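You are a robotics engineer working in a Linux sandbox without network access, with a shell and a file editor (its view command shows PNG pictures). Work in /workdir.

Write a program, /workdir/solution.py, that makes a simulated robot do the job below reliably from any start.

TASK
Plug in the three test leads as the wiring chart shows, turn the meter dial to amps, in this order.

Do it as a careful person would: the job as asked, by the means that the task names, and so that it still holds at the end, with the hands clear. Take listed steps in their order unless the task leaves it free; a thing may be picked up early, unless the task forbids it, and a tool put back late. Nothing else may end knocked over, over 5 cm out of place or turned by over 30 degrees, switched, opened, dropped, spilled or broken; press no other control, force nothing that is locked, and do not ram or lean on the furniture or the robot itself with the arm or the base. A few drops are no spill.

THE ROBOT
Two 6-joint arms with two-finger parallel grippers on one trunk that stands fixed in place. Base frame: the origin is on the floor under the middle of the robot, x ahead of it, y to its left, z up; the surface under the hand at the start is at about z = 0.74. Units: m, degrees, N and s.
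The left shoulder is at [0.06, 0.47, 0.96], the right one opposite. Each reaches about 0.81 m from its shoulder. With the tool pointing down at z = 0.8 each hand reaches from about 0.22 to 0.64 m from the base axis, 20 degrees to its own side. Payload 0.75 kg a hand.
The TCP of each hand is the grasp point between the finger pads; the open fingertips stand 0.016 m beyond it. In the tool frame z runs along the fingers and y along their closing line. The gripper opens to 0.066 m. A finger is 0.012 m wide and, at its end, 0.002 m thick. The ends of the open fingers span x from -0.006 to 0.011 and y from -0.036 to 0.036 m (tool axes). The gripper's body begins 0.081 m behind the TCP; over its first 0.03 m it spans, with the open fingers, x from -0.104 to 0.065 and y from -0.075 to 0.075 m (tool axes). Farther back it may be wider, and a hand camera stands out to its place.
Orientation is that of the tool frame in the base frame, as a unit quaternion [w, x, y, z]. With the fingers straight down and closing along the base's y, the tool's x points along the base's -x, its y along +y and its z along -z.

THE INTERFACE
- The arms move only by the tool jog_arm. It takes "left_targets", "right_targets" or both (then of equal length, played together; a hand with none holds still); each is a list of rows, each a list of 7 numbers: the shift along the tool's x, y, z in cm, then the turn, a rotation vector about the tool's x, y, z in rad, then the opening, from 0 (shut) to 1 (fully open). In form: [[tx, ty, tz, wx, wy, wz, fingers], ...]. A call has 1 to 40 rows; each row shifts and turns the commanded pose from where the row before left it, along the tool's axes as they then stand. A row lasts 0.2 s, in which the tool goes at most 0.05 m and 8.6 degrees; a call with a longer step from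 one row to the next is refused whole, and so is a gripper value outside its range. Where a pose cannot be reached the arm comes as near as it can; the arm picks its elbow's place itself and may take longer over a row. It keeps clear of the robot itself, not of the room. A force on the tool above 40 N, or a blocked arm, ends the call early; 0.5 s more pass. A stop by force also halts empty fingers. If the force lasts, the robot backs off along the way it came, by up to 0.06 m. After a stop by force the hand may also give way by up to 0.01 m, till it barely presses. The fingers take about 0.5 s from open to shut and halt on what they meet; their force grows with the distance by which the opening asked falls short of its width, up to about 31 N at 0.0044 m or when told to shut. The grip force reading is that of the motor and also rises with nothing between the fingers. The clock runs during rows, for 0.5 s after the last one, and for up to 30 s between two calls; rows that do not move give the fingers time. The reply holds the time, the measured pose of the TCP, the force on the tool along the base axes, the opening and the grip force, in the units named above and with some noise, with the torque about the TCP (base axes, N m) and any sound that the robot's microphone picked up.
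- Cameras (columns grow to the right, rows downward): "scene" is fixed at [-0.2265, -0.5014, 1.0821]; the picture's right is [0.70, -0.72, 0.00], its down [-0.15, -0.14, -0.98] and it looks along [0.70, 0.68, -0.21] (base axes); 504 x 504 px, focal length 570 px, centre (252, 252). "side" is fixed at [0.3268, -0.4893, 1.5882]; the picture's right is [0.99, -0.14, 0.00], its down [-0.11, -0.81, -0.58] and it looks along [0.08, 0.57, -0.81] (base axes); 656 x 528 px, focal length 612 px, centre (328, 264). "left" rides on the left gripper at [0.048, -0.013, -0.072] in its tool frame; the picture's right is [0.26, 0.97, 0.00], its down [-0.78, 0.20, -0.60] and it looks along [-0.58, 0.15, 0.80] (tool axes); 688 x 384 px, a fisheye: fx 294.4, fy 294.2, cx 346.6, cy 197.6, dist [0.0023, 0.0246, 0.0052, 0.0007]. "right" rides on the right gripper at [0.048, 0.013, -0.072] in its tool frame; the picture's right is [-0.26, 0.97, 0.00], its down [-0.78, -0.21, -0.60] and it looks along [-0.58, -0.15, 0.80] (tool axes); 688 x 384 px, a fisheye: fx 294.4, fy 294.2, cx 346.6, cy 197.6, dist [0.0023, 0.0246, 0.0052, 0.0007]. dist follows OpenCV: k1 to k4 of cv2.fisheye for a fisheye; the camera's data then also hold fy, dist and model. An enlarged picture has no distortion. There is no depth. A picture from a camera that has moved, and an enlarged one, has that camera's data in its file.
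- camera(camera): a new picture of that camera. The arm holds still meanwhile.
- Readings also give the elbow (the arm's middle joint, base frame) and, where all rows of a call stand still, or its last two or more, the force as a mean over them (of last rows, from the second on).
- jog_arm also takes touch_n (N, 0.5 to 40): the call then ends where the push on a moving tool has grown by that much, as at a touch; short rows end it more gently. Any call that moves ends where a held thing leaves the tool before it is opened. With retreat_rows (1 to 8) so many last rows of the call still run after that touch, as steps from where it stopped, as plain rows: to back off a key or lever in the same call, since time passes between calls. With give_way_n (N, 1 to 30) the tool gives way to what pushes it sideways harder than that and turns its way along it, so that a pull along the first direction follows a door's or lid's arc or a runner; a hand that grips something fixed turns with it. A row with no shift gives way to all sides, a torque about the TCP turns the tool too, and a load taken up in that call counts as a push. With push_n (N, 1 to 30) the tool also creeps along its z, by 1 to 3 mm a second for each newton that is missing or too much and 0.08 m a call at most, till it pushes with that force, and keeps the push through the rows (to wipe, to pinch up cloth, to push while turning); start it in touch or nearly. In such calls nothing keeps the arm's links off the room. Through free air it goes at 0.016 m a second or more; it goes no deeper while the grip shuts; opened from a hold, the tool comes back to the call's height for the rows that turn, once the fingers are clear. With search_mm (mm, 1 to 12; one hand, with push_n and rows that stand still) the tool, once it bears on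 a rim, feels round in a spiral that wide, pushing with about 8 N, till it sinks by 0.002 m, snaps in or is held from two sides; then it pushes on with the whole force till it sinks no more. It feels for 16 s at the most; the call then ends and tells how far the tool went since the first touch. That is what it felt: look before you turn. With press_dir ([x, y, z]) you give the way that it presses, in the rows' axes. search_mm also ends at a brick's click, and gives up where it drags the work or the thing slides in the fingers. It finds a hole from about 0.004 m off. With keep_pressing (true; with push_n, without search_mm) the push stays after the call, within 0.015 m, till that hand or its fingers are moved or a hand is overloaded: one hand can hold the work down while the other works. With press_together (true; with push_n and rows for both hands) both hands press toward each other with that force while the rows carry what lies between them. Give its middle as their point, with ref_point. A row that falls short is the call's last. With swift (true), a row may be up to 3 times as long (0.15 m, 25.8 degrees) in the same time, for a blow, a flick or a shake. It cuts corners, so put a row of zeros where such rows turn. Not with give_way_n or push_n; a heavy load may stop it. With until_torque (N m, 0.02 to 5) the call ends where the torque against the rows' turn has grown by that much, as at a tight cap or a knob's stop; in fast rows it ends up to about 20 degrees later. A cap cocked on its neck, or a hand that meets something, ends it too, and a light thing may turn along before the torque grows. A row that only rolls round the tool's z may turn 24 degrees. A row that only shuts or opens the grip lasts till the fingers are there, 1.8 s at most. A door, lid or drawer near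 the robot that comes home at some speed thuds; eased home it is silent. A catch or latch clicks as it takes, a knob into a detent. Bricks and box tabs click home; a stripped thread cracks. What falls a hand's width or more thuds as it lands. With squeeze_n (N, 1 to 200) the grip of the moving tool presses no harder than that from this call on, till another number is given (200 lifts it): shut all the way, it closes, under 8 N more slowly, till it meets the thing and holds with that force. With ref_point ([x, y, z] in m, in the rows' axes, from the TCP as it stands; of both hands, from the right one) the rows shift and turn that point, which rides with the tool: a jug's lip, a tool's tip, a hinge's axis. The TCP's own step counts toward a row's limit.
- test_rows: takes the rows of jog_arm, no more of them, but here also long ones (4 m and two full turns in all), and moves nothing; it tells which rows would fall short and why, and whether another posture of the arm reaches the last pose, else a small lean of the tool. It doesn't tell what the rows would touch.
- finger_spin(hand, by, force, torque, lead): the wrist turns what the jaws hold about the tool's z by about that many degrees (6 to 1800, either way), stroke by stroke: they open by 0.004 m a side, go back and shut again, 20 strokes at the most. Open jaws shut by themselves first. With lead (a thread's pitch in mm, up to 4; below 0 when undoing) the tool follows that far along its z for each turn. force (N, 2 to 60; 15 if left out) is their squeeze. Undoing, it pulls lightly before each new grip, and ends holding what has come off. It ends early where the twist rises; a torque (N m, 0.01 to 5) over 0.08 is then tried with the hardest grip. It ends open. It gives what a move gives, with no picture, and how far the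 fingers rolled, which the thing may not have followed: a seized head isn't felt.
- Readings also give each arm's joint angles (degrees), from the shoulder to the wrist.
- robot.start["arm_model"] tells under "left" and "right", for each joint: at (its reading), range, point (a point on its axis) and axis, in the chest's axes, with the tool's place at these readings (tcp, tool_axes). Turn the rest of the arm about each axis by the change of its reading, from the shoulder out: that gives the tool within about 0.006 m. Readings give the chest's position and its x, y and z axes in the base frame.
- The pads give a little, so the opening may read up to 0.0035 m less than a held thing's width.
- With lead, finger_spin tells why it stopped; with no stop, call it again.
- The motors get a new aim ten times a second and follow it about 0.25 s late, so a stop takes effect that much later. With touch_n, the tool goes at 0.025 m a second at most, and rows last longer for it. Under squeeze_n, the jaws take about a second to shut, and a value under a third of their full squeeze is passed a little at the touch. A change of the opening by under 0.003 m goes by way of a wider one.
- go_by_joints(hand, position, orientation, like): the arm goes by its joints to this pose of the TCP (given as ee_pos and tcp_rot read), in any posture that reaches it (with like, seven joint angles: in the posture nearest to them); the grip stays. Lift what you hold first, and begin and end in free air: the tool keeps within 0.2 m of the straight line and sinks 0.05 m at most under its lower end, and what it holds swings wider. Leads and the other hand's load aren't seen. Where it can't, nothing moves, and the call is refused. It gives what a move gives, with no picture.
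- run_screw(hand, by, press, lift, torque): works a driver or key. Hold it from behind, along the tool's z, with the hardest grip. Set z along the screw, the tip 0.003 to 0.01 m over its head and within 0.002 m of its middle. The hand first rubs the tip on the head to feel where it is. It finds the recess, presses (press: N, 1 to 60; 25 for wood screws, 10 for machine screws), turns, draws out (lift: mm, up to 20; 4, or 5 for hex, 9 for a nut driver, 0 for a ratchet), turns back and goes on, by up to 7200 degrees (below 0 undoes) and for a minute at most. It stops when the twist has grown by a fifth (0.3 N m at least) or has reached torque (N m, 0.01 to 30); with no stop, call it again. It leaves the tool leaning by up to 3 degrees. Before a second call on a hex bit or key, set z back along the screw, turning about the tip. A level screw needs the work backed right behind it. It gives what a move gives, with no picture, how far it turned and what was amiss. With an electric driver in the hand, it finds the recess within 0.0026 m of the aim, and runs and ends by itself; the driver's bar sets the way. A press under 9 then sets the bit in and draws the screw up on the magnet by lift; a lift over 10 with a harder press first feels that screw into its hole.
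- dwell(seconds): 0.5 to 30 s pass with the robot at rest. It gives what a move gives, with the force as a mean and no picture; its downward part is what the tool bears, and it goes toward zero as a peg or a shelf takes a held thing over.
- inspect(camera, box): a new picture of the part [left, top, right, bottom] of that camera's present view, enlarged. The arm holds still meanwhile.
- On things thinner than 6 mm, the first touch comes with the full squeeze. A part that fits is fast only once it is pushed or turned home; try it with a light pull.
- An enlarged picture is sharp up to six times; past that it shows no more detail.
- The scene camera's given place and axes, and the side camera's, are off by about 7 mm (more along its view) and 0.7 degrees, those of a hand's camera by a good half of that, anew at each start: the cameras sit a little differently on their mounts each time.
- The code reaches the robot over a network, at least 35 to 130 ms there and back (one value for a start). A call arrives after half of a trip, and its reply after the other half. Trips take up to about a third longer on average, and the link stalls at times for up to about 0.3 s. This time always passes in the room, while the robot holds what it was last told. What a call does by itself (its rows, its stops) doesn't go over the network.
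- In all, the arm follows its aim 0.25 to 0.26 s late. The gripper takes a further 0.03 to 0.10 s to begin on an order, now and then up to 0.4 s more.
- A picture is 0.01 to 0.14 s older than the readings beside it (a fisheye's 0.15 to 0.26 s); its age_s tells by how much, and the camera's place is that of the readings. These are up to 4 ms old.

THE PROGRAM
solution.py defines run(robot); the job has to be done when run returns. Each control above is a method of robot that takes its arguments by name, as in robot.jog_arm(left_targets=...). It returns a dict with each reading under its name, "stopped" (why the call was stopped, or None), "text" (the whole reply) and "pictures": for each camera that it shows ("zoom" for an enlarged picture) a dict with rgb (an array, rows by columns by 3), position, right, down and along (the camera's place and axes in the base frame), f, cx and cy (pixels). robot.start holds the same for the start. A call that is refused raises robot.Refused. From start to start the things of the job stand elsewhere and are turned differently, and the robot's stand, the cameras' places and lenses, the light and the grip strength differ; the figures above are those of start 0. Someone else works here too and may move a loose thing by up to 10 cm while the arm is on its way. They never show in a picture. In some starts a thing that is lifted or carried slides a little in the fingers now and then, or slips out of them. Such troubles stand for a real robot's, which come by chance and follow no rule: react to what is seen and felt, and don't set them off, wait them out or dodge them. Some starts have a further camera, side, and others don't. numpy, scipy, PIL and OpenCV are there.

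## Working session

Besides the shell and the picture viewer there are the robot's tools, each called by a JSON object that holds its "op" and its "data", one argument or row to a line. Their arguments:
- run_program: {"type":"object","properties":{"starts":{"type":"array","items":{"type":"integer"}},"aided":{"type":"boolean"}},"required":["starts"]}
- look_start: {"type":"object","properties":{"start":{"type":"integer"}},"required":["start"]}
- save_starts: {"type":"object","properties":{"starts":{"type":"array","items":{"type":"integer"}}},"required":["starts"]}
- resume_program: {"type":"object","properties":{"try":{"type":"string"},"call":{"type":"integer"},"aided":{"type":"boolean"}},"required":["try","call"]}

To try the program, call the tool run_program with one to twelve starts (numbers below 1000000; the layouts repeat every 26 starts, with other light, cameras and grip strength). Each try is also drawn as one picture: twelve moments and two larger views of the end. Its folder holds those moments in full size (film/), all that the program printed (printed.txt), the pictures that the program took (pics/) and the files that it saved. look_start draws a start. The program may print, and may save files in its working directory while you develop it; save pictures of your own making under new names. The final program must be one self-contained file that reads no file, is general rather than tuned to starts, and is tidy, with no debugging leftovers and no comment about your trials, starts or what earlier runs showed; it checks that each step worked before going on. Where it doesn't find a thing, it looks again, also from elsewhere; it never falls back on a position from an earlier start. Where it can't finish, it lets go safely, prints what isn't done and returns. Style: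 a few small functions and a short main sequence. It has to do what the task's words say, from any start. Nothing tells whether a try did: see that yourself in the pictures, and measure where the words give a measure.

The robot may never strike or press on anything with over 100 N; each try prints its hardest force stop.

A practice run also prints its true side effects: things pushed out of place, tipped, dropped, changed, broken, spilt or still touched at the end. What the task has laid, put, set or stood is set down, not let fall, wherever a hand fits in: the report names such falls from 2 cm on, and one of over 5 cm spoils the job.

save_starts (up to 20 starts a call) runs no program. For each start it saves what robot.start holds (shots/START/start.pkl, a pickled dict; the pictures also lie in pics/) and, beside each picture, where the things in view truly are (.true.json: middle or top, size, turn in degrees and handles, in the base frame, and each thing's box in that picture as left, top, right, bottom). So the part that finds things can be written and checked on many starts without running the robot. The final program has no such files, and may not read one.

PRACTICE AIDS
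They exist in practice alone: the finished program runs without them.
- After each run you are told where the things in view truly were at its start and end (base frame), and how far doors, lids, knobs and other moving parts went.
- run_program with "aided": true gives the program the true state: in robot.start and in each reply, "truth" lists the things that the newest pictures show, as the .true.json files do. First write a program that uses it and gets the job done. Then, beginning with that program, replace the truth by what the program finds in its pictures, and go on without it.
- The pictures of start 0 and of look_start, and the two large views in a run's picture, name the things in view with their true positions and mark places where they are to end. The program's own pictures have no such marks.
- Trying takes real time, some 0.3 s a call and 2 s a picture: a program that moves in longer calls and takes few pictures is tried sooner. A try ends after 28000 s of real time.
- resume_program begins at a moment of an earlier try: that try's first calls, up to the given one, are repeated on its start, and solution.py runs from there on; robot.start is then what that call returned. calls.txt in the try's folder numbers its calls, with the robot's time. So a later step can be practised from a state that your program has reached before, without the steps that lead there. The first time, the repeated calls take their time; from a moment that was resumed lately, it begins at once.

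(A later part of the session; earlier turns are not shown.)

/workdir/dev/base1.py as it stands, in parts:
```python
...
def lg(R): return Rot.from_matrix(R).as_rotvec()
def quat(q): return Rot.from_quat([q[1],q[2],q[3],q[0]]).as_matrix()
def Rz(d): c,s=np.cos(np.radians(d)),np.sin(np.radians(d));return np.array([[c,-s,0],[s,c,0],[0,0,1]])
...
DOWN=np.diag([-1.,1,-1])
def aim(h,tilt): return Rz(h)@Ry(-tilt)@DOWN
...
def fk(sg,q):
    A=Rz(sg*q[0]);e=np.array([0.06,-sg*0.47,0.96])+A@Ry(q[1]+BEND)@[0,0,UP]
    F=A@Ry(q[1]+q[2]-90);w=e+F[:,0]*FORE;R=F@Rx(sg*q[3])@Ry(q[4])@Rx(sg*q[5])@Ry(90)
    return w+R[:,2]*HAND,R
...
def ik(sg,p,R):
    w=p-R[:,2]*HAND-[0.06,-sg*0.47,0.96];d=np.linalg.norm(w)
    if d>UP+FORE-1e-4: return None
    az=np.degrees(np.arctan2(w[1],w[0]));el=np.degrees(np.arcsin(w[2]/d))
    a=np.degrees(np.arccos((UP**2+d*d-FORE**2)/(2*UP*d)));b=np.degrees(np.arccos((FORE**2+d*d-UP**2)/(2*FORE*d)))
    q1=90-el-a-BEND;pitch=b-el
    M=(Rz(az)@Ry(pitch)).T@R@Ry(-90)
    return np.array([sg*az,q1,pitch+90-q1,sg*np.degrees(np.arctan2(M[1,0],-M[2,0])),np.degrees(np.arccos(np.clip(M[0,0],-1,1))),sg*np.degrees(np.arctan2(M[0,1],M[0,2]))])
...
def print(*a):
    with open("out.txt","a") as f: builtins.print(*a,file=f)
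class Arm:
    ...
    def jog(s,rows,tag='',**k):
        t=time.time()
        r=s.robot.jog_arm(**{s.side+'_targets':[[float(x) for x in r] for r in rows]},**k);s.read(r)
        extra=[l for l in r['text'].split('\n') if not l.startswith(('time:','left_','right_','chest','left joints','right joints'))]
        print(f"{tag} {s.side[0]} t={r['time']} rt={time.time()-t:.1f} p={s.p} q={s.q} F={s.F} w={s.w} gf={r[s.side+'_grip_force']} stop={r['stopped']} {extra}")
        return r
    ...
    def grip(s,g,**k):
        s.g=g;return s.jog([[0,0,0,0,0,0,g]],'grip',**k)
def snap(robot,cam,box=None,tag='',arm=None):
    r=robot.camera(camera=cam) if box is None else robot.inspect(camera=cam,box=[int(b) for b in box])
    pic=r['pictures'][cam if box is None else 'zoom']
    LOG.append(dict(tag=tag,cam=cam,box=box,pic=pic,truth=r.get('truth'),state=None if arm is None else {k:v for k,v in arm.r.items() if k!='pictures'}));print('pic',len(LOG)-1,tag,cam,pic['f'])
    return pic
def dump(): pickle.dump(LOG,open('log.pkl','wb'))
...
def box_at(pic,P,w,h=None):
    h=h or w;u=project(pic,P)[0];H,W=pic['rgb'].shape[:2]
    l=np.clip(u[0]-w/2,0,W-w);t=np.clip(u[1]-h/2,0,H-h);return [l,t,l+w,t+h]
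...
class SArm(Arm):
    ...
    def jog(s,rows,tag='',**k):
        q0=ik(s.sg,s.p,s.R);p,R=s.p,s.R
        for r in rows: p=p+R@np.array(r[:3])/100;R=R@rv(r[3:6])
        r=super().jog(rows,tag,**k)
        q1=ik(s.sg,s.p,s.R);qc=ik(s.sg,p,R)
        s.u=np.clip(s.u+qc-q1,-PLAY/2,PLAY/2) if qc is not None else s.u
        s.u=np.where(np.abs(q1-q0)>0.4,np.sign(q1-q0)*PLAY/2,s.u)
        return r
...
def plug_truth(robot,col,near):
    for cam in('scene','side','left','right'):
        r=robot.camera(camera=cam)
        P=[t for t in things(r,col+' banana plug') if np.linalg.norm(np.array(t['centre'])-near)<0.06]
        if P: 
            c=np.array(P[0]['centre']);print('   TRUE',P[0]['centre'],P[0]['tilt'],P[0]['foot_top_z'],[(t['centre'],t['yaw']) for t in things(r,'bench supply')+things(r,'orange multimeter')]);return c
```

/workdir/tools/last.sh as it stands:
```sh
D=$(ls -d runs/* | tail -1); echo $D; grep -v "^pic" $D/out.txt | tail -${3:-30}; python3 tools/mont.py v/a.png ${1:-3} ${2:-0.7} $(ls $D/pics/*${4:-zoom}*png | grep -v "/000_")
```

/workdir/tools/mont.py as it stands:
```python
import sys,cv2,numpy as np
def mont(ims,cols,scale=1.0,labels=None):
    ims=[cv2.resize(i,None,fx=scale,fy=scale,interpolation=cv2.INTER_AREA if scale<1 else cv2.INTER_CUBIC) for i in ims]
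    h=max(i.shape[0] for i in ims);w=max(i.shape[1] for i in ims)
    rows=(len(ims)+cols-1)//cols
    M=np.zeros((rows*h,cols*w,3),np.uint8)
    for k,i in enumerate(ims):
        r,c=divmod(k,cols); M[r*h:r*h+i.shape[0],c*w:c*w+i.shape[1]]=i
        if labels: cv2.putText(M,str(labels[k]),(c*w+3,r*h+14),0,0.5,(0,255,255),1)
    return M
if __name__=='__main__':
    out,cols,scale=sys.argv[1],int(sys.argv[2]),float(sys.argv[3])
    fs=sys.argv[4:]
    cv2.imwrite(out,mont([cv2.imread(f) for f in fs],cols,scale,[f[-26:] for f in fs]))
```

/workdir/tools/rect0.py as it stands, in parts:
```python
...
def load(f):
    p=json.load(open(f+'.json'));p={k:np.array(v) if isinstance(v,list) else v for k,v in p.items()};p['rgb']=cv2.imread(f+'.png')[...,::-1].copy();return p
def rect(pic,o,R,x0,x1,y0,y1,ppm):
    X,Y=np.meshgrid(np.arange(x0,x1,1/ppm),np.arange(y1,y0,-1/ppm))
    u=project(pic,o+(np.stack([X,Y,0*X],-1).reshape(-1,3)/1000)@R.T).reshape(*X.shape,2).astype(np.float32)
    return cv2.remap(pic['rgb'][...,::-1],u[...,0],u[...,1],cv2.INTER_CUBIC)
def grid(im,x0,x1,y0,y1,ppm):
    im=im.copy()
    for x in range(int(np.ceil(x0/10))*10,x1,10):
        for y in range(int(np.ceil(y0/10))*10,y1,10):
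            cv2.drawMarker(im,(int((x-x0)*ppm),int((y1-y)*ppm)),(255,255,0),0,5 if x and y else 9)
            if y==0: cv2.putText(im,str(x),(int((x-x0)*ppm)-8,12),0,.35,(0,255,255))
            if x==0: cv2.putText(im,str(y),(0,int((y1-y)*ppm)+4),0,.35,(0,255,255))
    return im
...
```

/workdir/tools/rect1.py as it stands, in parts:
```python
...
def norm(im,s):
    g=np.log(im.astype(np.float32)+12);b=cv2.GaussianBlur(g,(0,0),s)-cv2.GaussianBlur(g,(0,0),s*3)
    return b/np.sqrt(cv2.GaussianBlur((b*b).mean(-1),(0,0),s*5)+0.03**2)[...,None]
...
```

View /workdir/v/a.png

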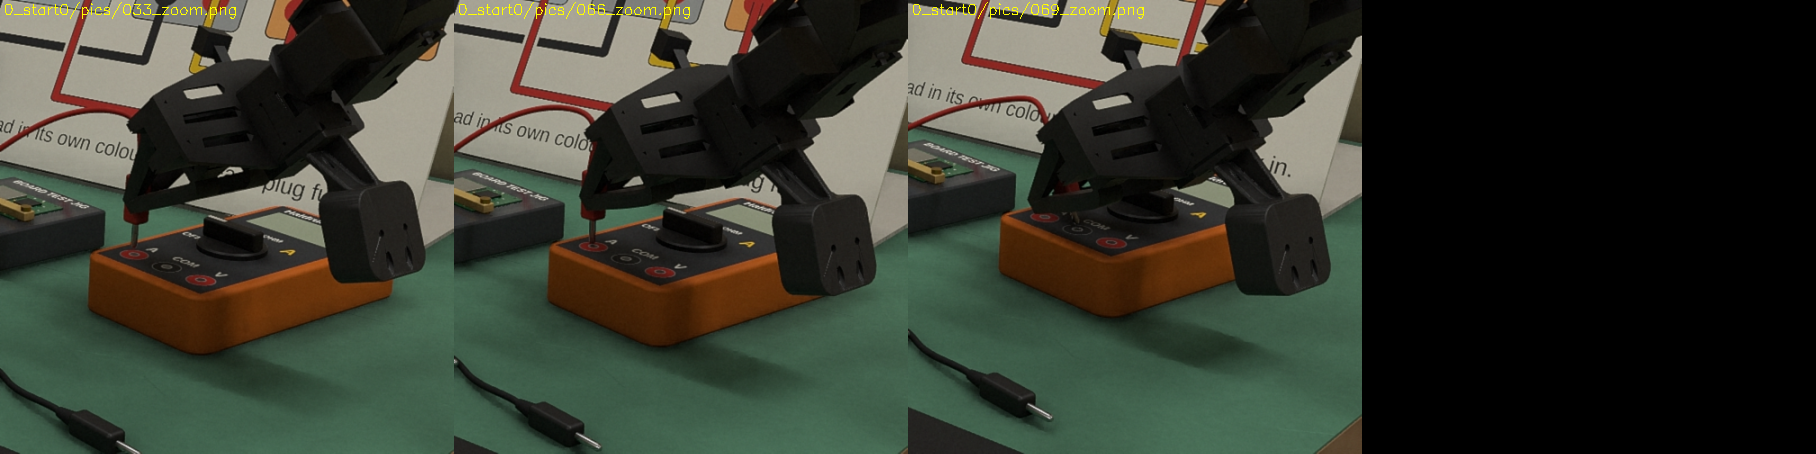

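```bash
cd /workdir; cat >> dev/base1.py <<'E'
import itertools
def jac(sg,q,tip):
    p,R=fk(sg,q);J=[]
    for i in range(6):
        p2,R2=fk(sg,q+np.eye(6)[i]*0.01);J.append(np.r_[(p2-p+(R2-R)@tip)*1000,np.degrees(lg(R2@R.T))]/0.01)
    return np.array(J).T
class JArm(Arm):
    def __init__(s,*a):
        super().__init__(*a);s.qc=s.qm.copy();s.play=np.array([0.3,2.4,0.8,0.6,0.6,0.6]);s.dir=np.zeros(6)
    @property
    def qm(s): return ik(s.sg,s.p,s.R)
    def joints(s,qs,hold=1,**k):
        rows=[];p0,R0=fk(s.sg,s.qc);q0=s.qm
        for q in qs:
            p,R=fk(s.sg,q);rows.append([*(R0.T@(p-p0)*100),*lg(R0.T@R),s.g]);p0,R0=p,R
        rows+=[[0,0,0,0,0,0,s.g]]*hold
        for i in range(0,len(rows),40):
            r=s.jog(rows[i:i+40],**k)
            if r['stopped']:break
        s.qc=s.qm if r['stopped'] else qs[-1]
        print('   lag',(s.qc-s.qm).round(2),'tau',(-jac(s.sg,s.qm,np.zeros(3)).T@np.r_[s.F/1000*57.3,r[s.side+'_wrist_torque']]).round(2))
    def move(s,p,R):
        p=np.array(p,float);q=ik(s.sg,p,R);q0=s.qm;print('goal',q)
        n=int(max(np.abs(q-q0).sum()/8,np.linalg.norm(p-s.p)/0.02))+2
        qs=[q0]+[ik(s.sg,s.p+(p-s.p)*i/n,fk(s.sg,q0+(q-q0)*i/n)[1]) for i in range(1,n+1)]
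        mid=np.array([0,-.5,0,0,0,0]);out=[];u=s.qc-q0
        for a,b in zip(qs,qs[1:]):
            s.dir=np.sign(b-a);u=u+np.clip(mid+s.dir*s.play/2-u,-1.3,1.3);out.append(b+u)
        s.joints(out)
    def nudge(s,P,R,tip,axis):
        q=s.qm;J=jac(s.sg,q,tip);e=np.r_[(P-s.p-s.R@tip)*1000,np.degrees(lg(R@s.R.T))]
        W=np.eye(6)*0.5;W[:3,:3]=2*np.eye(3)-1.5*np.outer(axis,axis);best=None
        for use in itertools.product((0,1),repeat=6):
            A=W@J*use;d=np.linalg.solve(A.T@A+0.02*np.eye(6),A.T@W@e)
            c=np.sum((A@d-W@e)**2)+np.sum((d*s.dir<0)*(0.2*s.play)**2*np.sum((W@J)**2,0))
            if best is None or c<best[0]:best=(c,d)
        d=best[1];rev=d*s.dir<0;print('  err',e.round(1),'dq',d.round(2))
        s.dir=np.where(d!=0,np.sign(d),s.dir)
        q1=s.qc+rev*s.dir*s.play
        s.joints([q1,q1+d] if rev.any() else [q1+d])
E
cat dev/base1.py - > solution.py <<'E'
def run(robot):
    R=JArm(robot,'right');L=JArm(robot,'left');sc=snap(robot,'scene');R.qc=R.qc+[0,.9,0,0,0,0];R.dir=np.array([1,1,-1,-1,-1,1.])
    tip=np.array([-0.02,0,0.035])
    def shots(a,tag):
        snap(robot,'scene',box_at(sc,a.p,100),tag,a)
    def insert(a,s,axis,Ri):
        for h in (0.052,0.044,0.038):
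            c=plug_truth(robot,'red',a.p)
            t=a.p+a.R@tip+s-axis*h-c
            a.nudge(t,Ri,tip,axis)
        c=plug_truth(robot,'red',a.p);t=a.p+a.R@tip+s-c
        snap(robot,a.side);snap(robot,a.side,[226,60,466,300])
        for i in range(18):
            d=(a.p+a.R@tip-t)@axis
            a.nudge(t+axis*(d+0.003),Ri,tip,axis);c=plug_truth(robot,'red',a.p)
            if np.linalg.norm(a.F)>34:break
        shots(a,'in')
    try:
        s=np.array([0.591,-0.089,0.776])+Rz(-102)@[-.026,-.068,0]
        insert(R,s,np.array([0,0,-1.]),aim(-100,-45))
        R.joints([R.qm+[0,-.5,0,0,0,0]]);R.grip(0.35);plug_truth(robot,'red',R.p)
        R.move(R.p-R.R[:,2]*0.06,R.R);plug_truth(robot,'red',s);shots(R,'out')
        Rg=aim(102.5,45);c=np.array([0.328,0.326,0.746])-Rg[:,2]*0.014+[0.003,0.004,0]
        L.g=0.55
        L.move(c+[0,0,0.10],Rg);L.move(c+[0,0,0.012],Rg)
        for i in range(6): L.nudge(np.r_[c[:2],L.p[2]-0.003],Rg,np.zeros(3),np.array([0,0,-1.]))
        L.joints([L.qm+[0,-.5,0,0,0,0]]);L.grip(0);L.move(L.p+[0,0,0.05],L.R);plug_truth(robot,'red',L.p)
        s=np.array([0.59,0.278,0.776])+Rz(-96)@[.03,-.09,0];ax=Rz(-6)[:,0];Ri=aim(-6,45)
        L.move(s-ax*0.09-Ri@tip,Ri);L.move(s-ax*0.04-Ri@tip,Ri)
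        insert(L,s,ax,Ri)
    finally: dump()
E
```

```text
(no output)
```

{"op": "resume_program", "data": {
  "try": "007_start0",
  "call": 14,
  "aided": true
}}

```text
start 0: the program ran to its end; ended at 100 s after 101 calls; force stops 0; side effects: red plug a is still touched; picture: runs/011_start0/film.png
truly, at the start (base frame, m): red test lead middle [0.312, 0.105, 0.743]; red banana plug middle [0.323, 0.367, 0.746], turned -87.0 degrees; red banana plug middle [0.301, -0.157, 0.746], turned -109.0 degrees; yellow test lead middle [0.389, 0.172, 0.743]; yellow banana plug middle [0.388, 0.369, 0.746], turned -72.0 degrees; yellow banana plug middle [0.391, -0.025, 0.746], turned -103.0 degrees; black test lead middle [0.432, 0.073, 0.743]; black banana plug middle [0.468, 0.288, 0.746], turned 102.0 degrees; black banana plug middle [0.367, -0.134, 0.746], turned 59.0 degrees; meter dial middle [0.58, -0.086, 0.782], turned to 0.0 degrees (shut 0.0, open 135.0); bench supply middle [0.59, 0.278, 0.81], turned -96.0 degrees; test jig middle [0.567, 0.085, 0.759], turned -103.0 degrees; teal microscope camera middle [0.353, 0.448, 0.759], turned -84.0 degrees; orange multimeter middle [0.591, -0.089, 0.758], turned -102.0 degrees; rubber eye cup middle [0.422, 0.472, 0.747], turned -90.0 degrees; eyepiece middle [0.488, 0.472, 0.764], turned -90.0 degrees
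truly, at the end (base frame, m): red test lead middle [0.433, 0.108, 0.779]; red banana plug middle [0.475, 0.257, 0.775], turned -42.0 degrees; red banana plug middle [0.531, -0.048, 0.789], turned -99.0 degrees; yellow test lead middle [0.389, 0.172, 0.743]; yellow banana plug middle [0.388, 0.369, 0.746], turned -71.0 degrees; yellow banana plug middle [0.391, -0.025, 0.746], turned -106.0 degrees; black test lead middle [0.432, 0.073, 0.743]; black banana plug middle [0.468, 0.288, 0.746], turned 96.0 degrees; black banana plug middle [0.367, -0.134, 0.746], turned 59.0 degrees; meter dial middle [0.58, -0.086, 0.782], turned to 0.0 degrees (shut 0.0, open 135.0); orange multimeter middle [0.592, -0.088, 0.758], turned -102.0 degrees; bench supply middle [0.595, 0.278, 0.81], turned -94.0 degrees; test jig middle [0.567, 0.085, 0.759], turned -103.0 degrees; eyepiece middle [0.488, 0.472, 0.764], turned -90.0 degrees; rubber eye cup middle [0.422, 0.472, 0.747], turned -90.0 degrees; teal microscope camera middle [0.353, 0.448, 0.759], turned -84.0 degrees
truly, parts that move: meter dial turns from 0 (shut) to 135 (open) degrees: 0 at the start, 0 to 0 on the way, 0 at the end
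```

```bash
cd /workdir; bash tools/last.sh 5 0.55 1 >/dev/null; cat > tools/cond.py <<'E'
import sys,re,glob
f=sorted(glob.glob('runs/*/out.txt'))[-1];cur=''
for l in open(f):
    l=re.sub(' +',' ',l.strip())
    if l.startswith(('err','goal')): print(cur);cur=l.split(' dq')[0][:22]
    elif ' t=' in l: cur+=' F'+l.split('F=')[1].split(' w=')[0]+('' if 'stop=None []' in l else l.split('stop')[1])
    elif l.startswith('lag'): cur+=' '+l
    elif l.startswith('TRUE'): cur+=' '+' '.join(l.split()[1:5])+(re.sub(r'\(\[0.59, 0.278, 0.81\], -96.0\)|\(\[0.591, -0.089, 0.758\], -102.0\)','',l[l.find('[('):]) if '[(' in l else '')
print(cur)
E
python3 tools/cond.py
```

```text
 [0.535, -0.051, 0.844] 2[]
err [ -5.1 1.6 -16. -0 F[-12.9 -8.8 3.6] lag [ 0.01 0.71 0.31 0.07 -0.14 0.09] tau [-1.4 0.07 -3.4 0.53 -2.58 0.01] [0.531, -0.049, 0.828] 1[]
err [-1.1 -0.4 -8. -0. F[-13.9 -9. 3.7] lag [-0.13 0.89 0.28 0.63 0.14 -0.53] tau [-1.7 -0.14 -3.75 0.53 -2.77 -0.03] [0.531, -0.049, 0.82] 1[]
err [-1.1 -0.4 -6. 0.6 F[-11.9 -8.7 4. ] lag [-0.15 0.84 0.31 0.7 0.32 -0.85] tau [-0.86 0.26 -3.09 0.43 -2.21 -0.09] [0.53, -0.049, 0.814] 1[]
err [-0.1 -0.4 -3. 1.  F[-9.5 -7.2 5. ] lag [-0.14 0.84 0.27 0.51 0.23 -0.42] tau [-0.78 1.15 -2.01 0.37 -1.93 0.05] [0.53, -0.049, 0.811] 1[]
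err [ 0.3 -0.2 -3. 1.1 F[-5.5 -4.3 3.5] lag [-0.16 0.98 0.19 -0.17 0.51 0.21] tau [-0.45 0.99 -1. 0.2 -1.16 0.05] [0.531, -0.048, 0.81] 1[]
err [-0.9 -1.4 -3. 0.7 F[-6.6 -5.6 3.8] lag [-0.14 0.95 0.22 -0.25 0.6 0.11] tau [-0.27 0.88 -1.44 0.18 -1.41 -0.04] [0.53, -0.049, 0.807] 1[]
err [-0.6 0. -3. 1.2 - F[-10.4 -7.7 4.7] lag [-0.11 0.88 0.28 -0.15 0.55 -0.08] tau [-0.65 1.06 -2.15 0.31 -1.73 0.02] [0.53, -0.049, 0.804] 1[]
err [-0.3 0.4 -3. 1.5  F[-10.3 -6.8 5.5] lag [-0.07 1.17 0.12 -0.33 0.56 0.14] tau [-1.27 1.36 -1.96 0.3 -2.03 0.07] [0.53, -0.049, 0.803] 1[]
err [-0.2 -0.1 -3. 1.3 F[-14. -9.1 6.1] lag [-0.13 0.97 0.55 0.3 0.52 -0.65] tau [-1.31 1.32 -2.79 0.3 -2.23 -0.05] [0.531, -0.049, 0.8] 1[]
err [-1. -0.2 -3. 1.8  F[-6.2 -4.2 4.9] lag [-0.04 0.85 0.86 0.24 0.28 -0.33] tau [-0.7 1.78 -0.63 0.06 -1.18 0.06] [0.531, -0.049, 0.797] 2[]
err [-0.8 -0.3 -3. 1.7 F[-2.3 -3.3 6. ] lag [-0.02 0.99 0.79 0.05 0.39 -0.19] tau [ 0.38 2.88 0.73 -0.15 -0.62 0.02] [0.531, -0.049, 0.796] 1[]
err [-0.8 -0.2 -3. 1.8 F[-0.2 -1.5 7.4] lag [ 0.06 1.19 0.74 -0.31 0.33 0.51] tau [ 0.34 4.16 2.03 -0.35 -0.26 0.1 ] [0.531, -0.049, 0.795] 2[]
err [-0.7 -0.3 -3. 1.5 F[-9.6 -6.8 8.5] lag [ 0.06 1.47 0.74 -0.04 0.36 -0.71] tau [-0.87 3.25 -0.75 -0.18 -1.87 -0.07] [0.531, -0.049, 0.795] 2[]
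err [-0.7 -0.1 -3. 1.7 F[-10.1 -8.1 8.1] lag [ 0.05 1.62 0.8 0.08 0.41 -0.61] tau [-0.36 2.99 -1.05 0.05 -1.68 0.01] [0.531, -0.049, 0.794] 2[]
err [-0.9 -0.3 -3. 1.9 F[-10.3 -7.7 10.9] lag [ 0.09 1.82 0.76 -0.03 0.4 -0.31] tau [-0.54 4.78 -0.02 -0.17 -1.56 0.03] [0.531, -0.049, 0.793] 2[]
err [-0.7 -0.2 -3. 1.9 F[-7.1 -5.9 9.8] lag [ 0.14 1.85 0.7 -0.4 0.57 -0.2 ] tau [-0.31 4.49 0.53 -0.39 -1.39 -0.02] [0.531, -0.049, 0.791] 2[]
err [-0.7 -0.2 -3. 1.7 F[-10.8 -10.1 13.9]=None ['heard: snap'] lag [ 0.21 1.83 0.83 -0.6 0.48 -0.11] tau [ 0.38 6.22 0.4 -0.16 -1.59 0.02] [0.531, -0.049, 0.789] 2[]
err [-1. -0.2 -3. 1.8  F[-7.8 -8.1 15. ] lag [ 0.3 1.97 1.12 -0.42 0.06 0.37] tau [ 0.4 7.32 1.71 -0.56 -1.48 0.01] [0.531, -0.049, 0.789] 2[]
err [-0.9 -0.3 -3. 1.7 F[-10. -10.8 16.8] lag [ 0.24 2.34 1.02 -0.13 0.3 -0.43] tau [ 0.81 7.94 1.38 -0.52 -1.76 -0.03] [0.531, -0.049, 0.789] 2[]
err [-0.9 -0.3 -3. 1.8 F[-10.6 -10.8 17.7] lag [ 0.3 2.53 1.16 -0.09 0.12 -0.8 ] tau [ 0.69 8.39 1.51 -0.46 -1.69 -0.01] [0.531, -0.049, 0.789] 2[]
err [-1.1 -0.3 -3. 1.9 F[-14. -13. 19.8] lag [ 0.29 2.79 1.22 0.11 0.16 -0.52] tau [ 0.36 9.18 1.16 -0.33 -2.11 0.1 ] [0.531, -0.048, 0.789] 2[] F[-11.4 -7.9 -0.4] lag [-0.09 -0.51 0.35 0.88 -0.26 -0.59] tau [-1.07 -2.64 -4.49 0.68 -2.29 -0.1 ] F[ 1.4 0.8 -0.5] [0.531, -0.048, 0.789] 1[([0.592, -0.088, 0.758], -102.0)]
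goal [28.6367 41.6979  F[15.4 9.5 -6.4] lag [-0.37 -1.69 0.94 0.03 0.74 -0.58] tau [ 1.61 -1.5 3.39 -0.57 2.97 -0.08] [0.531, -0.048, 0.789] 1[([0.592, -0.088, 0.758], -102.0)]
goal [ 43.4379 28.1406 F[-9.2 7.8 0.8] lag [ 0.27 0.92 -0.17 -0.12 0.43 -0.06] tau [ 0.68 -0.68 -3.69 -0.75 -1.61 0.02]
goal [ 43.4379 40.3314 F[-7. 5.9 5.6] lag [-0.06 0.99 -0.26 -0.06 -0.05 -0.08] tau [ 0.72 -0.33 -3.42 -0.52 -2.4 -0. ]
err [-2.8 1. -3. 0.4 0 F[-5.9 5.2 4.7] lag [-0.09 0.98 0. 0.18 0.09 -0.52] tau [ 0.49 -0.09 -2.71 -0.24 -1.79 -0.01]
err [-0.4 2.1 -3. 0.8  F[-6.9 5.9 3.9] lag [-0.07 1.04 -0.01 0.02 0.01 0.06] tau [ 0.57 -0.69 -3.33 -0.39 -1.95 -0.01]
err [ 0.4 0.1 -3. 0.6  F[-6.8 6.2 11.4] lag [-0.15 1.45 -0.16 0.06 -0.18 0.45] tau [ 0.66 1.57 -2.91 -0.14 -2.88 0.11]
err [ 0.1 0.2 -3. 0.5  F[-10.7 7.2 17.5] lag [-0.19 1.78 -0.13 0.09 -0.58 0.29] tau [ 0.38 2.87 -3.75 -0.6 -3.97 0.18]
err [-0.3 0.2 -3. 0.5  F[-10.9 6. 24.1] lag [-0.19 2.15 -0.13 0.11 -0.96 1.32] tau [-0.09 4.91 -3.18 -0.4 -4.75 0.34]
err [-0.4 0.1 -3. 0.5  F[-9.7 5.7 29.7] lag [-0.17 2.54 -0.11 0.12 -1.36 1.79] tau [-0.01 6.3 -2.96 0.1 -5.85 0.51] F[ 1.3 -3.3 -0.4] lag [ 0.01 -0.53 0.06 -0.13 -0.09 0.11] tau [-0.76 0.34 1.03 -0.11 0.44 0.16] F[ 2.5 -2. -0.4]
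goal [ 42.9924 34.0682 F[ 8.6 -8. -7.2] lag [-0.15 -1.02 0.6 0.21 0.5 -0.13] tau [-1.01 -0.22 3.88 0.34 3.02 0. ] [0.331, 0.323, 0.8] 89[([0.592, -0.088, 0.758], -102.0)]
goal [ 47.5187 21.8523 F[ 3.7 -6.8 -8.6] lag [-0.24 -0.77 0.68 -0.36 -0.66 -0.21] tau [-1.25 -1.66 1.69 0.48 0.75 -0.1 ]
goal [ 40.9354 24.8006 F[-5.8 4.4 3.3] lag [-0.18 0.91 -0.42 0.63 -0.57 -0.88] tau [ 0.46 0.26 -2.13 -0.41 -0.2 -0. ] [0.422, 0.262, 0.774] 92[, ([0.592, -0.088, 0.758], -102.0)]
err [23.6 1. 2. 0.2 0. F[-8. 4. 4.6] lag [-0.03 1.24 -0.36 -0.11 -0.05 -0.16] tau [ 0.09 0.7 -2.3 -0.44 -0.16 -0.08] [0.446, 0.263, 0.778] 92[, ([0.592, -0.088, 0.758], -102.0)]
err [ 7.6 -0.8 -2. 0.4 F[-8.7 4.3 4.8] lag [-0.22 1.05 -0.44 0.43 -0.5 -1.3 ] tau [ 0.11 0.65 -2.56 -0.5 -0.11 -0.1 ] [0.454, 0.262, 0.776] 92[, ([0.592, -0.088, 0.758], -102.0)]
err [ 5.6 -0.5 0. 0.6  F[-8.4 3.8 4.5] lag [-0.06 1. -0.42 0.87 -0.16 -1.2 ] tau [-0.13 0.65 -2.37 -0.33 -0.04 -0.01] [0.459, 0.262, 0.775] 92[, ([0.592, -0.088, 0.758], -102.0)]
err [ 2.9 -0.7 1. 0.2  F[-7.2 4.1 3.4] lag [-0.11 1.07 -0.37 0.31 0.01 -0.42] tau [ 0.21 0.29 -2.33 -0.31 -0.12 0.05] [0.462, 0.261, 0.776] 92[, ([0.592, -0.088, 0.758], -102.0)]
err [ 3. -0.1 -0. 0.2  F[-8.1 4.5 4. ] lag [-0.11 1.07 -0.28 0.18 0.04 -0.38] tau [ 0.19 0.42 -2.54 -0.33 -0.12 0.05] [0.465, 0.26, 0.776] 92[, ([0.592, -0.088, 0.758], -102.0)]
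err [ 3. -0.2 -0.2 0.5 F[-8.5 4.3 3.8] lag [-0.19 0.95 -0.19 -0.43 -0.08 -0.19] tau [ 0.17 0.32 -2.65 -0.47 -0.06 -0.08] [0.468, 0.26, 0.775] 92[, ([0.592, -0.088, 0.758], -102.0)]
err [ 2.9 -0.8 0.6 0.5 F[-11.7 4.3 7.1] lag [-0.23 0.99 -0.59 0.63 -0.15 -1.24] tau [-0.42 1.33 -2.9 -0.48 -0.03 -0.1 ] [0.469, 0.26, 0.775] 92[, ([0.592, -0.088, 0.758], -102.0)]
err [3. 0. 0.8 0.5 0.3 F[-17.1 6.6 6.8] lag [-0.4 0.91 -0.84 0.87 0.16 -1.4 ] tau [-0.78 0.2 -5.33 -0.6 0.57 0.03] [0.469, 0.259, 0.773] 91[, ([0.592, -0.088, 0.758], -102.0)]
err [ 3.1 1. 2.6 0.5 - F[-23.9 7.7 9.4] lag [-0.61 0.74 -0.91 0.48 0.72 -0.63] tau [-1.79 0.27 -7.21 -0.78 1.04 0.03] [0.469, 0.258, 0.773] 92[, ([0.592, -0.088, 0.758], -102.0)]
err [ 3.1 0.8 4.2 0.3  F[-24.9 6. 7.9] lag [-0.87 0.46 -1.15 0.3 1.65 -0.75] tau [-2.97 -0.92 -8.04 -0.79 2.32 0.04] [0.469, 0.258, 0.772] 94[, ([0.592, -0.088, 0.758], -102.0)]
err [ 3.1 0.8 4.6 -0.2 F[-21.6 2.2 3.6] lag [-1.14 -0.07 -1.16 0.33 1.83 -1.11] tau [-3.76 -2.19 -7.28 -0.69 2.93 -0.05] [0.471, 0.257, 0.772] 95[([0.591, 0.278, 0.81], -95.0), ([0.592, -0.088, 0.758], -102.0)]
err [ 3.3 2.2 4.7 -0.  F[-23.7 2.3 1.3] lag [-1.48 -0.36 -1.22 0.11 1.97 -0.46] tau [-4.47 -3.54 -8.56 -0.56 3.57 0.17] [0.472, 0.257, 0.772] 95[([0.592, 0.278, 0.81], -95.0), ([0.592, -0.088, 0.758], -102.0)]
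err [ 3.2 2. 3.3 -0.8  F[-25.4 0.5 1.2] lag [-1.73 -0.36 -1.31 0.01 2.12 -0.22] tau [-5.51 -3.65 -8.71 -0.55 3.98 0.11] [0.473, 0.257, 0.774] 94[([0.593, 0.278, 0.81], -94.0), ([0.592, -0.088, 0.758], -102.0)]
err [ 3.2 1.6 1. -0.5  F[-29. 3.2 2.5] lag [-2.15 -0.35 -1.6 0.06 1.8 -0.26] tau [ -5.27 -3.82 -10.18 -0.72 4.05 0.19] [0.474, 0.257, 0.775] 94[([0.594, 0.278, 0.81], -94.0), ([0.592, -0.088, 0.758], -102.0)]
err [ 3.2 1.5 0.5 -0.6 F[-35.2 2.6 2.3] lag [-2.41 -0.21 -1.87 0.37 1.83 -0.43] tau [ -6.64 -4.34 -11.74 -0.8 4.33 0.19] [0.475, 0.257, 0.775] 94[([0.595, 0.278, 0.81], -94.0), ([0.592, -0.088, 0.758], -102.0)]
```

View /workdir/v/a.png

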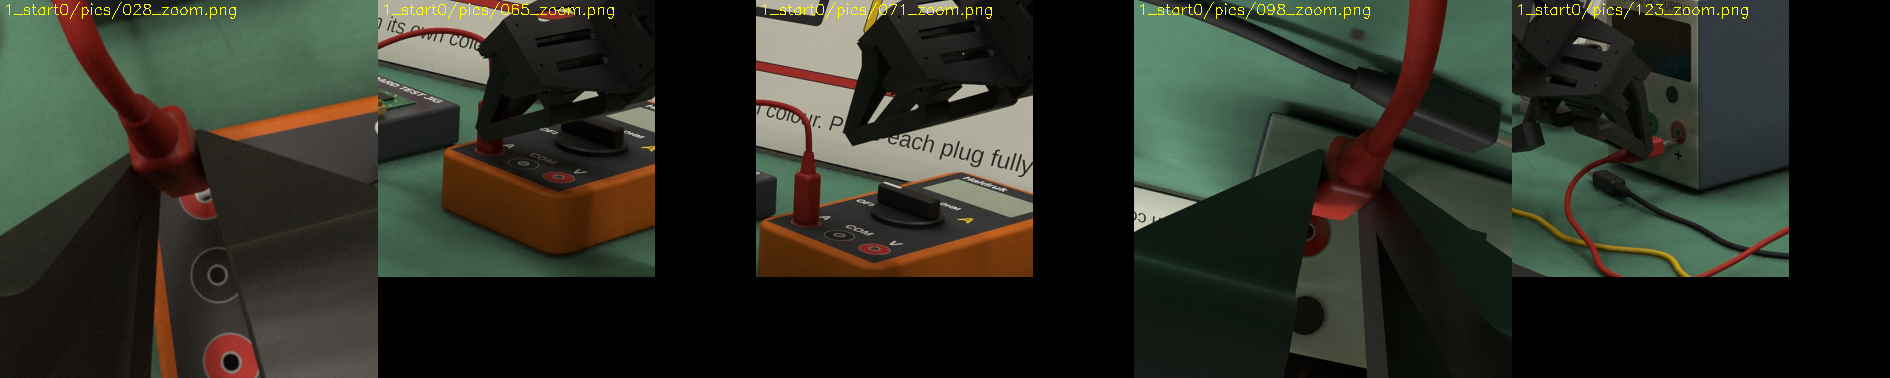

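```bash
cd /workdir
cat dev/base1.py - > solution.py <<'E'
def run(robot):
    R=JArm(robot,'right');L=JArm(robot,'left');sc=robot.start['pictures']['scene']
    try:
        L.move([0.25,0.4,1.05],DOWN)
        p=np.array([0.38,-0.15,1.02]);az=np.degrees(np.arctan2(*(p-sc['position'])[1::-1]))
        R.g=0.45
        for h in (az,az-90):
            R.move(p,aim(h,0));snap(robot,'scene',box_at(sc,R.p+[0,0,0.09],230),'g',R)
        p=np.array([0.42,-0.1,0.92]);R.move(p,aim(-95,45))
        q0=R.qc;q1=ik(1,p,aim(-170,-45));print(q1);q1=q1+[0,0,0,180,-2*q1[4],180];print(q1)
        R.joints([q0+(q1-q0)*i/38 for i in range(1,39)]);snap(robot,'scene',box_at(sc,R.p+[0,0,0.09],230),'g',R)
        R.joints([q1+(q0-q1)*i/38 for i in range(1,39)])
        for t in (45,0):
          for x in (0.25,0.24,0.23,0.22,0.21,0.20):
            Rg=aim(-90,t);rows=[];p0,R0=fk(1,R.qc)
            for pp in ([x,-0.2,0.92],[x,-0.2,0.756]):
                rows.append([*map(float,R0.T@(np.array(pp)-p0)*100),*map(float,lg(R0.T@Rg)),0.45]);p0,R0=np.array(pp),Rg
            print(t,x,robot.test_rows(right_targets=rows)['text'])
    finally: dump()
E
```

```text
(no output)
```

{"op": "run_program", "data": {
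  "starts": [0],
  "aided": true
}}

```text
start 0: the program crashed; ended at 10 s after 5 calls; force stops 0; side effects: none; picture: runs/012_start0/film.png
truly, at the start (base frame, m): red test lead middle [0.312, 0.105, 0.743]; red banana plug middle [0.323, 0.367, 0.746], turned -87.0 degrees; red banana plug middle [0.301, -0.157, 0.746], turned -109.0 degrees; yellow test lead middle [0.389, 0.172, 0.743]; yellow banana plug middle [0.388, 0.369, 0.746], turned -72.0 degrees; yellow banana plug middle [0.391, -0.025, 0.746], turned -103.0 degrees; black test lead middle [0.432, 0.073, 0.743]; black banana plug middle [0.468, 0.288, 0.746], turned 102.0 degrees; black banana plug middle [0.367, -0.134, 0.746], turned 59.0 degrees; meter dial middle [0.58, -0.086, 0.782], turned to 0.0 degrees (shut 0.0, open 135.0); bench supply middle [0.59, 0.278, 0.81], turned -96.0 degrees; test jig middle [0.567, 0.085, 0.759], turned -103.0 degrees; teal microscope camera middle [0.353, 0.448, 0.759], turned -84.0 degrees; orange multimeter middle [0.591, -0.089, 0.758], turned -102.0 degrees; rubber eye cup middle [0.422, 0.472, 0.747], turned -90.0 degrees; eyepiece middle [0.488, 0.472, 0.764], turned -90.0 degrees
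truly, at the end (base frame, m): red test lead middle [0.312, 0.105, 0.743]; red banana plug middle [0.323, 0.367, 0.746], turned -87.0 degrees; red banana plug middle [0.301, -0.157, 0.746], turned -109.0 degrees; yellow test lead middle [0.389, 0.172, 0.743]; yellow banana plug middle [0.388, 0.369, 0.746], turned -72.0 degrees; yellow banana plug middle [0.391, -0.025, 0.746], turned -103.0 degrees; black test lead middle [0.432, 0.073, 0.743]; black banana plug middle [0.468, 0.288, 0.746], turned 102.0 degrees; black banana plug middle [0.367, -0.134, 0.746], turned 59.0 degrees; meter dial middle [0.58, -0.086, 0.782], turned to 0.0 degrees (shut 0.0, open 135.0); teal microscope camera middle [0.353, 0.448, 0.759], turned -84.0 degrees; orange multimeter middle [0.591, -0.089, 0.758], turned -102.0 degrees; red column knob middle [0.353, 0.517, 0.748], turned -90.0 degrees; rubber eye cup middle [0.422, 0.472, 0.747], turned -90.0 degrees; short spacer middle [0.353, 0.586, 0.751], turned -97.0 degrees; rubber eye cup middle [0.422, 0.542, 0.747], turned -90.0 degrees
truly, parts that move: meter dial turns from 0 (shut) to 135 (open) degrees: 0 at the start, 0 to 0 on the way, 0 at the end
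Traceback (most recent call last):
  File "solution.py", line 155, in run
    p=np.array([0.42,-0.1,0.92]);R.move(p,aim(-95,45))
                                 ~~~~~~^^^^^^^^^^^^^^^
  File "solution.py", line 130, in move
    n=int(max(np.abs(q-q0).sum()/8,np.linalg.norm(p-s.p)/0.02))+2
                     ~^~~
TypeError: unsupported operand type(s) for -: 'NoneType' and 'float'
```

```bash
cd /workdir; D=$(ls -d runs/* | tail -1); cut -c1-330 $D/out.txt | tail -22; cat > tools/g.py <<'E'
from rect0 import *
import glob
log=pickle.load(open(sorted(glob.glob('runs/*/log.pkl'))[-1],'rb'));ims=[]
for l,M in zip(log,([[0,0,1],[1,0,0],[0,1,0]],[[1,0,0],[0,0,1],[0,1,0]])):
    e=(-130,100,-220,30,3)
    ims.append(grid(cv2.convertScaleAbs(rect(l['pic'],np.array(l['state']['right_ee_pos']),quat(l['state']['right_tcp_rot'])@M,*e),alpha=2),*e))
cv2.imwrite('v/a.png',mont(ims,2))
E
python3 tools/g.py
```

```text
goal [ 20.2249 -29.8256 119.8323   0.      89.9933  20.2249]
 l t=4.4 rt=3.9 p=[0.2473 0.4004 1.0542] q=[ 19.7 -31.2 120.    0.7  90.   19.3] F=[ 7.6 -3.9  3.9] w=0.0659 gf=0.0 stop=None []
   lag [ 0.43 -0.24  0.22 -0.44  0.37  0.61] tau [-0.18  0.27  3.12 -0.19  2.   -0.02]
goal [45.     18.7037 72.2908  0.     89.0054 14.9124]
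 r t=6.8 rt=2.0 p=[ 0.379  -0.1504  1.0202] q=[44.9 18.5 72.6  0.3 89.  14.9] F=[-12.4 -11.3  -7.2] w=0.0301 gf=0.0 stop=None []
   lag [-0.07  0.85 -0.59 -0.01  0.25 -0.28] tau [-0.35 -1.95 -5.3  -0.17 -3.05 -0.01]
pic 0 g scene 1248.3
goal [ 45.      18.7037  72.2908   0.      89.0054 104.9124]
 r t=10.3 rt=2.6 p=[ 0.3804 -0.1499  1.0206] q=[ 45.   18.7  72.2   0.   89.  104.9] F=[-7.3 -8.6 -3.3] w=0.0301 gf=0.0 stop=None []
   lag [ 0.19  0.71 -0.3  -0.33 -0.3   0.25] tau [ 0.37 -1.   -3.48  0.14 -2.44  0.05]
pic 1 g scene 1248.3
goal None
```

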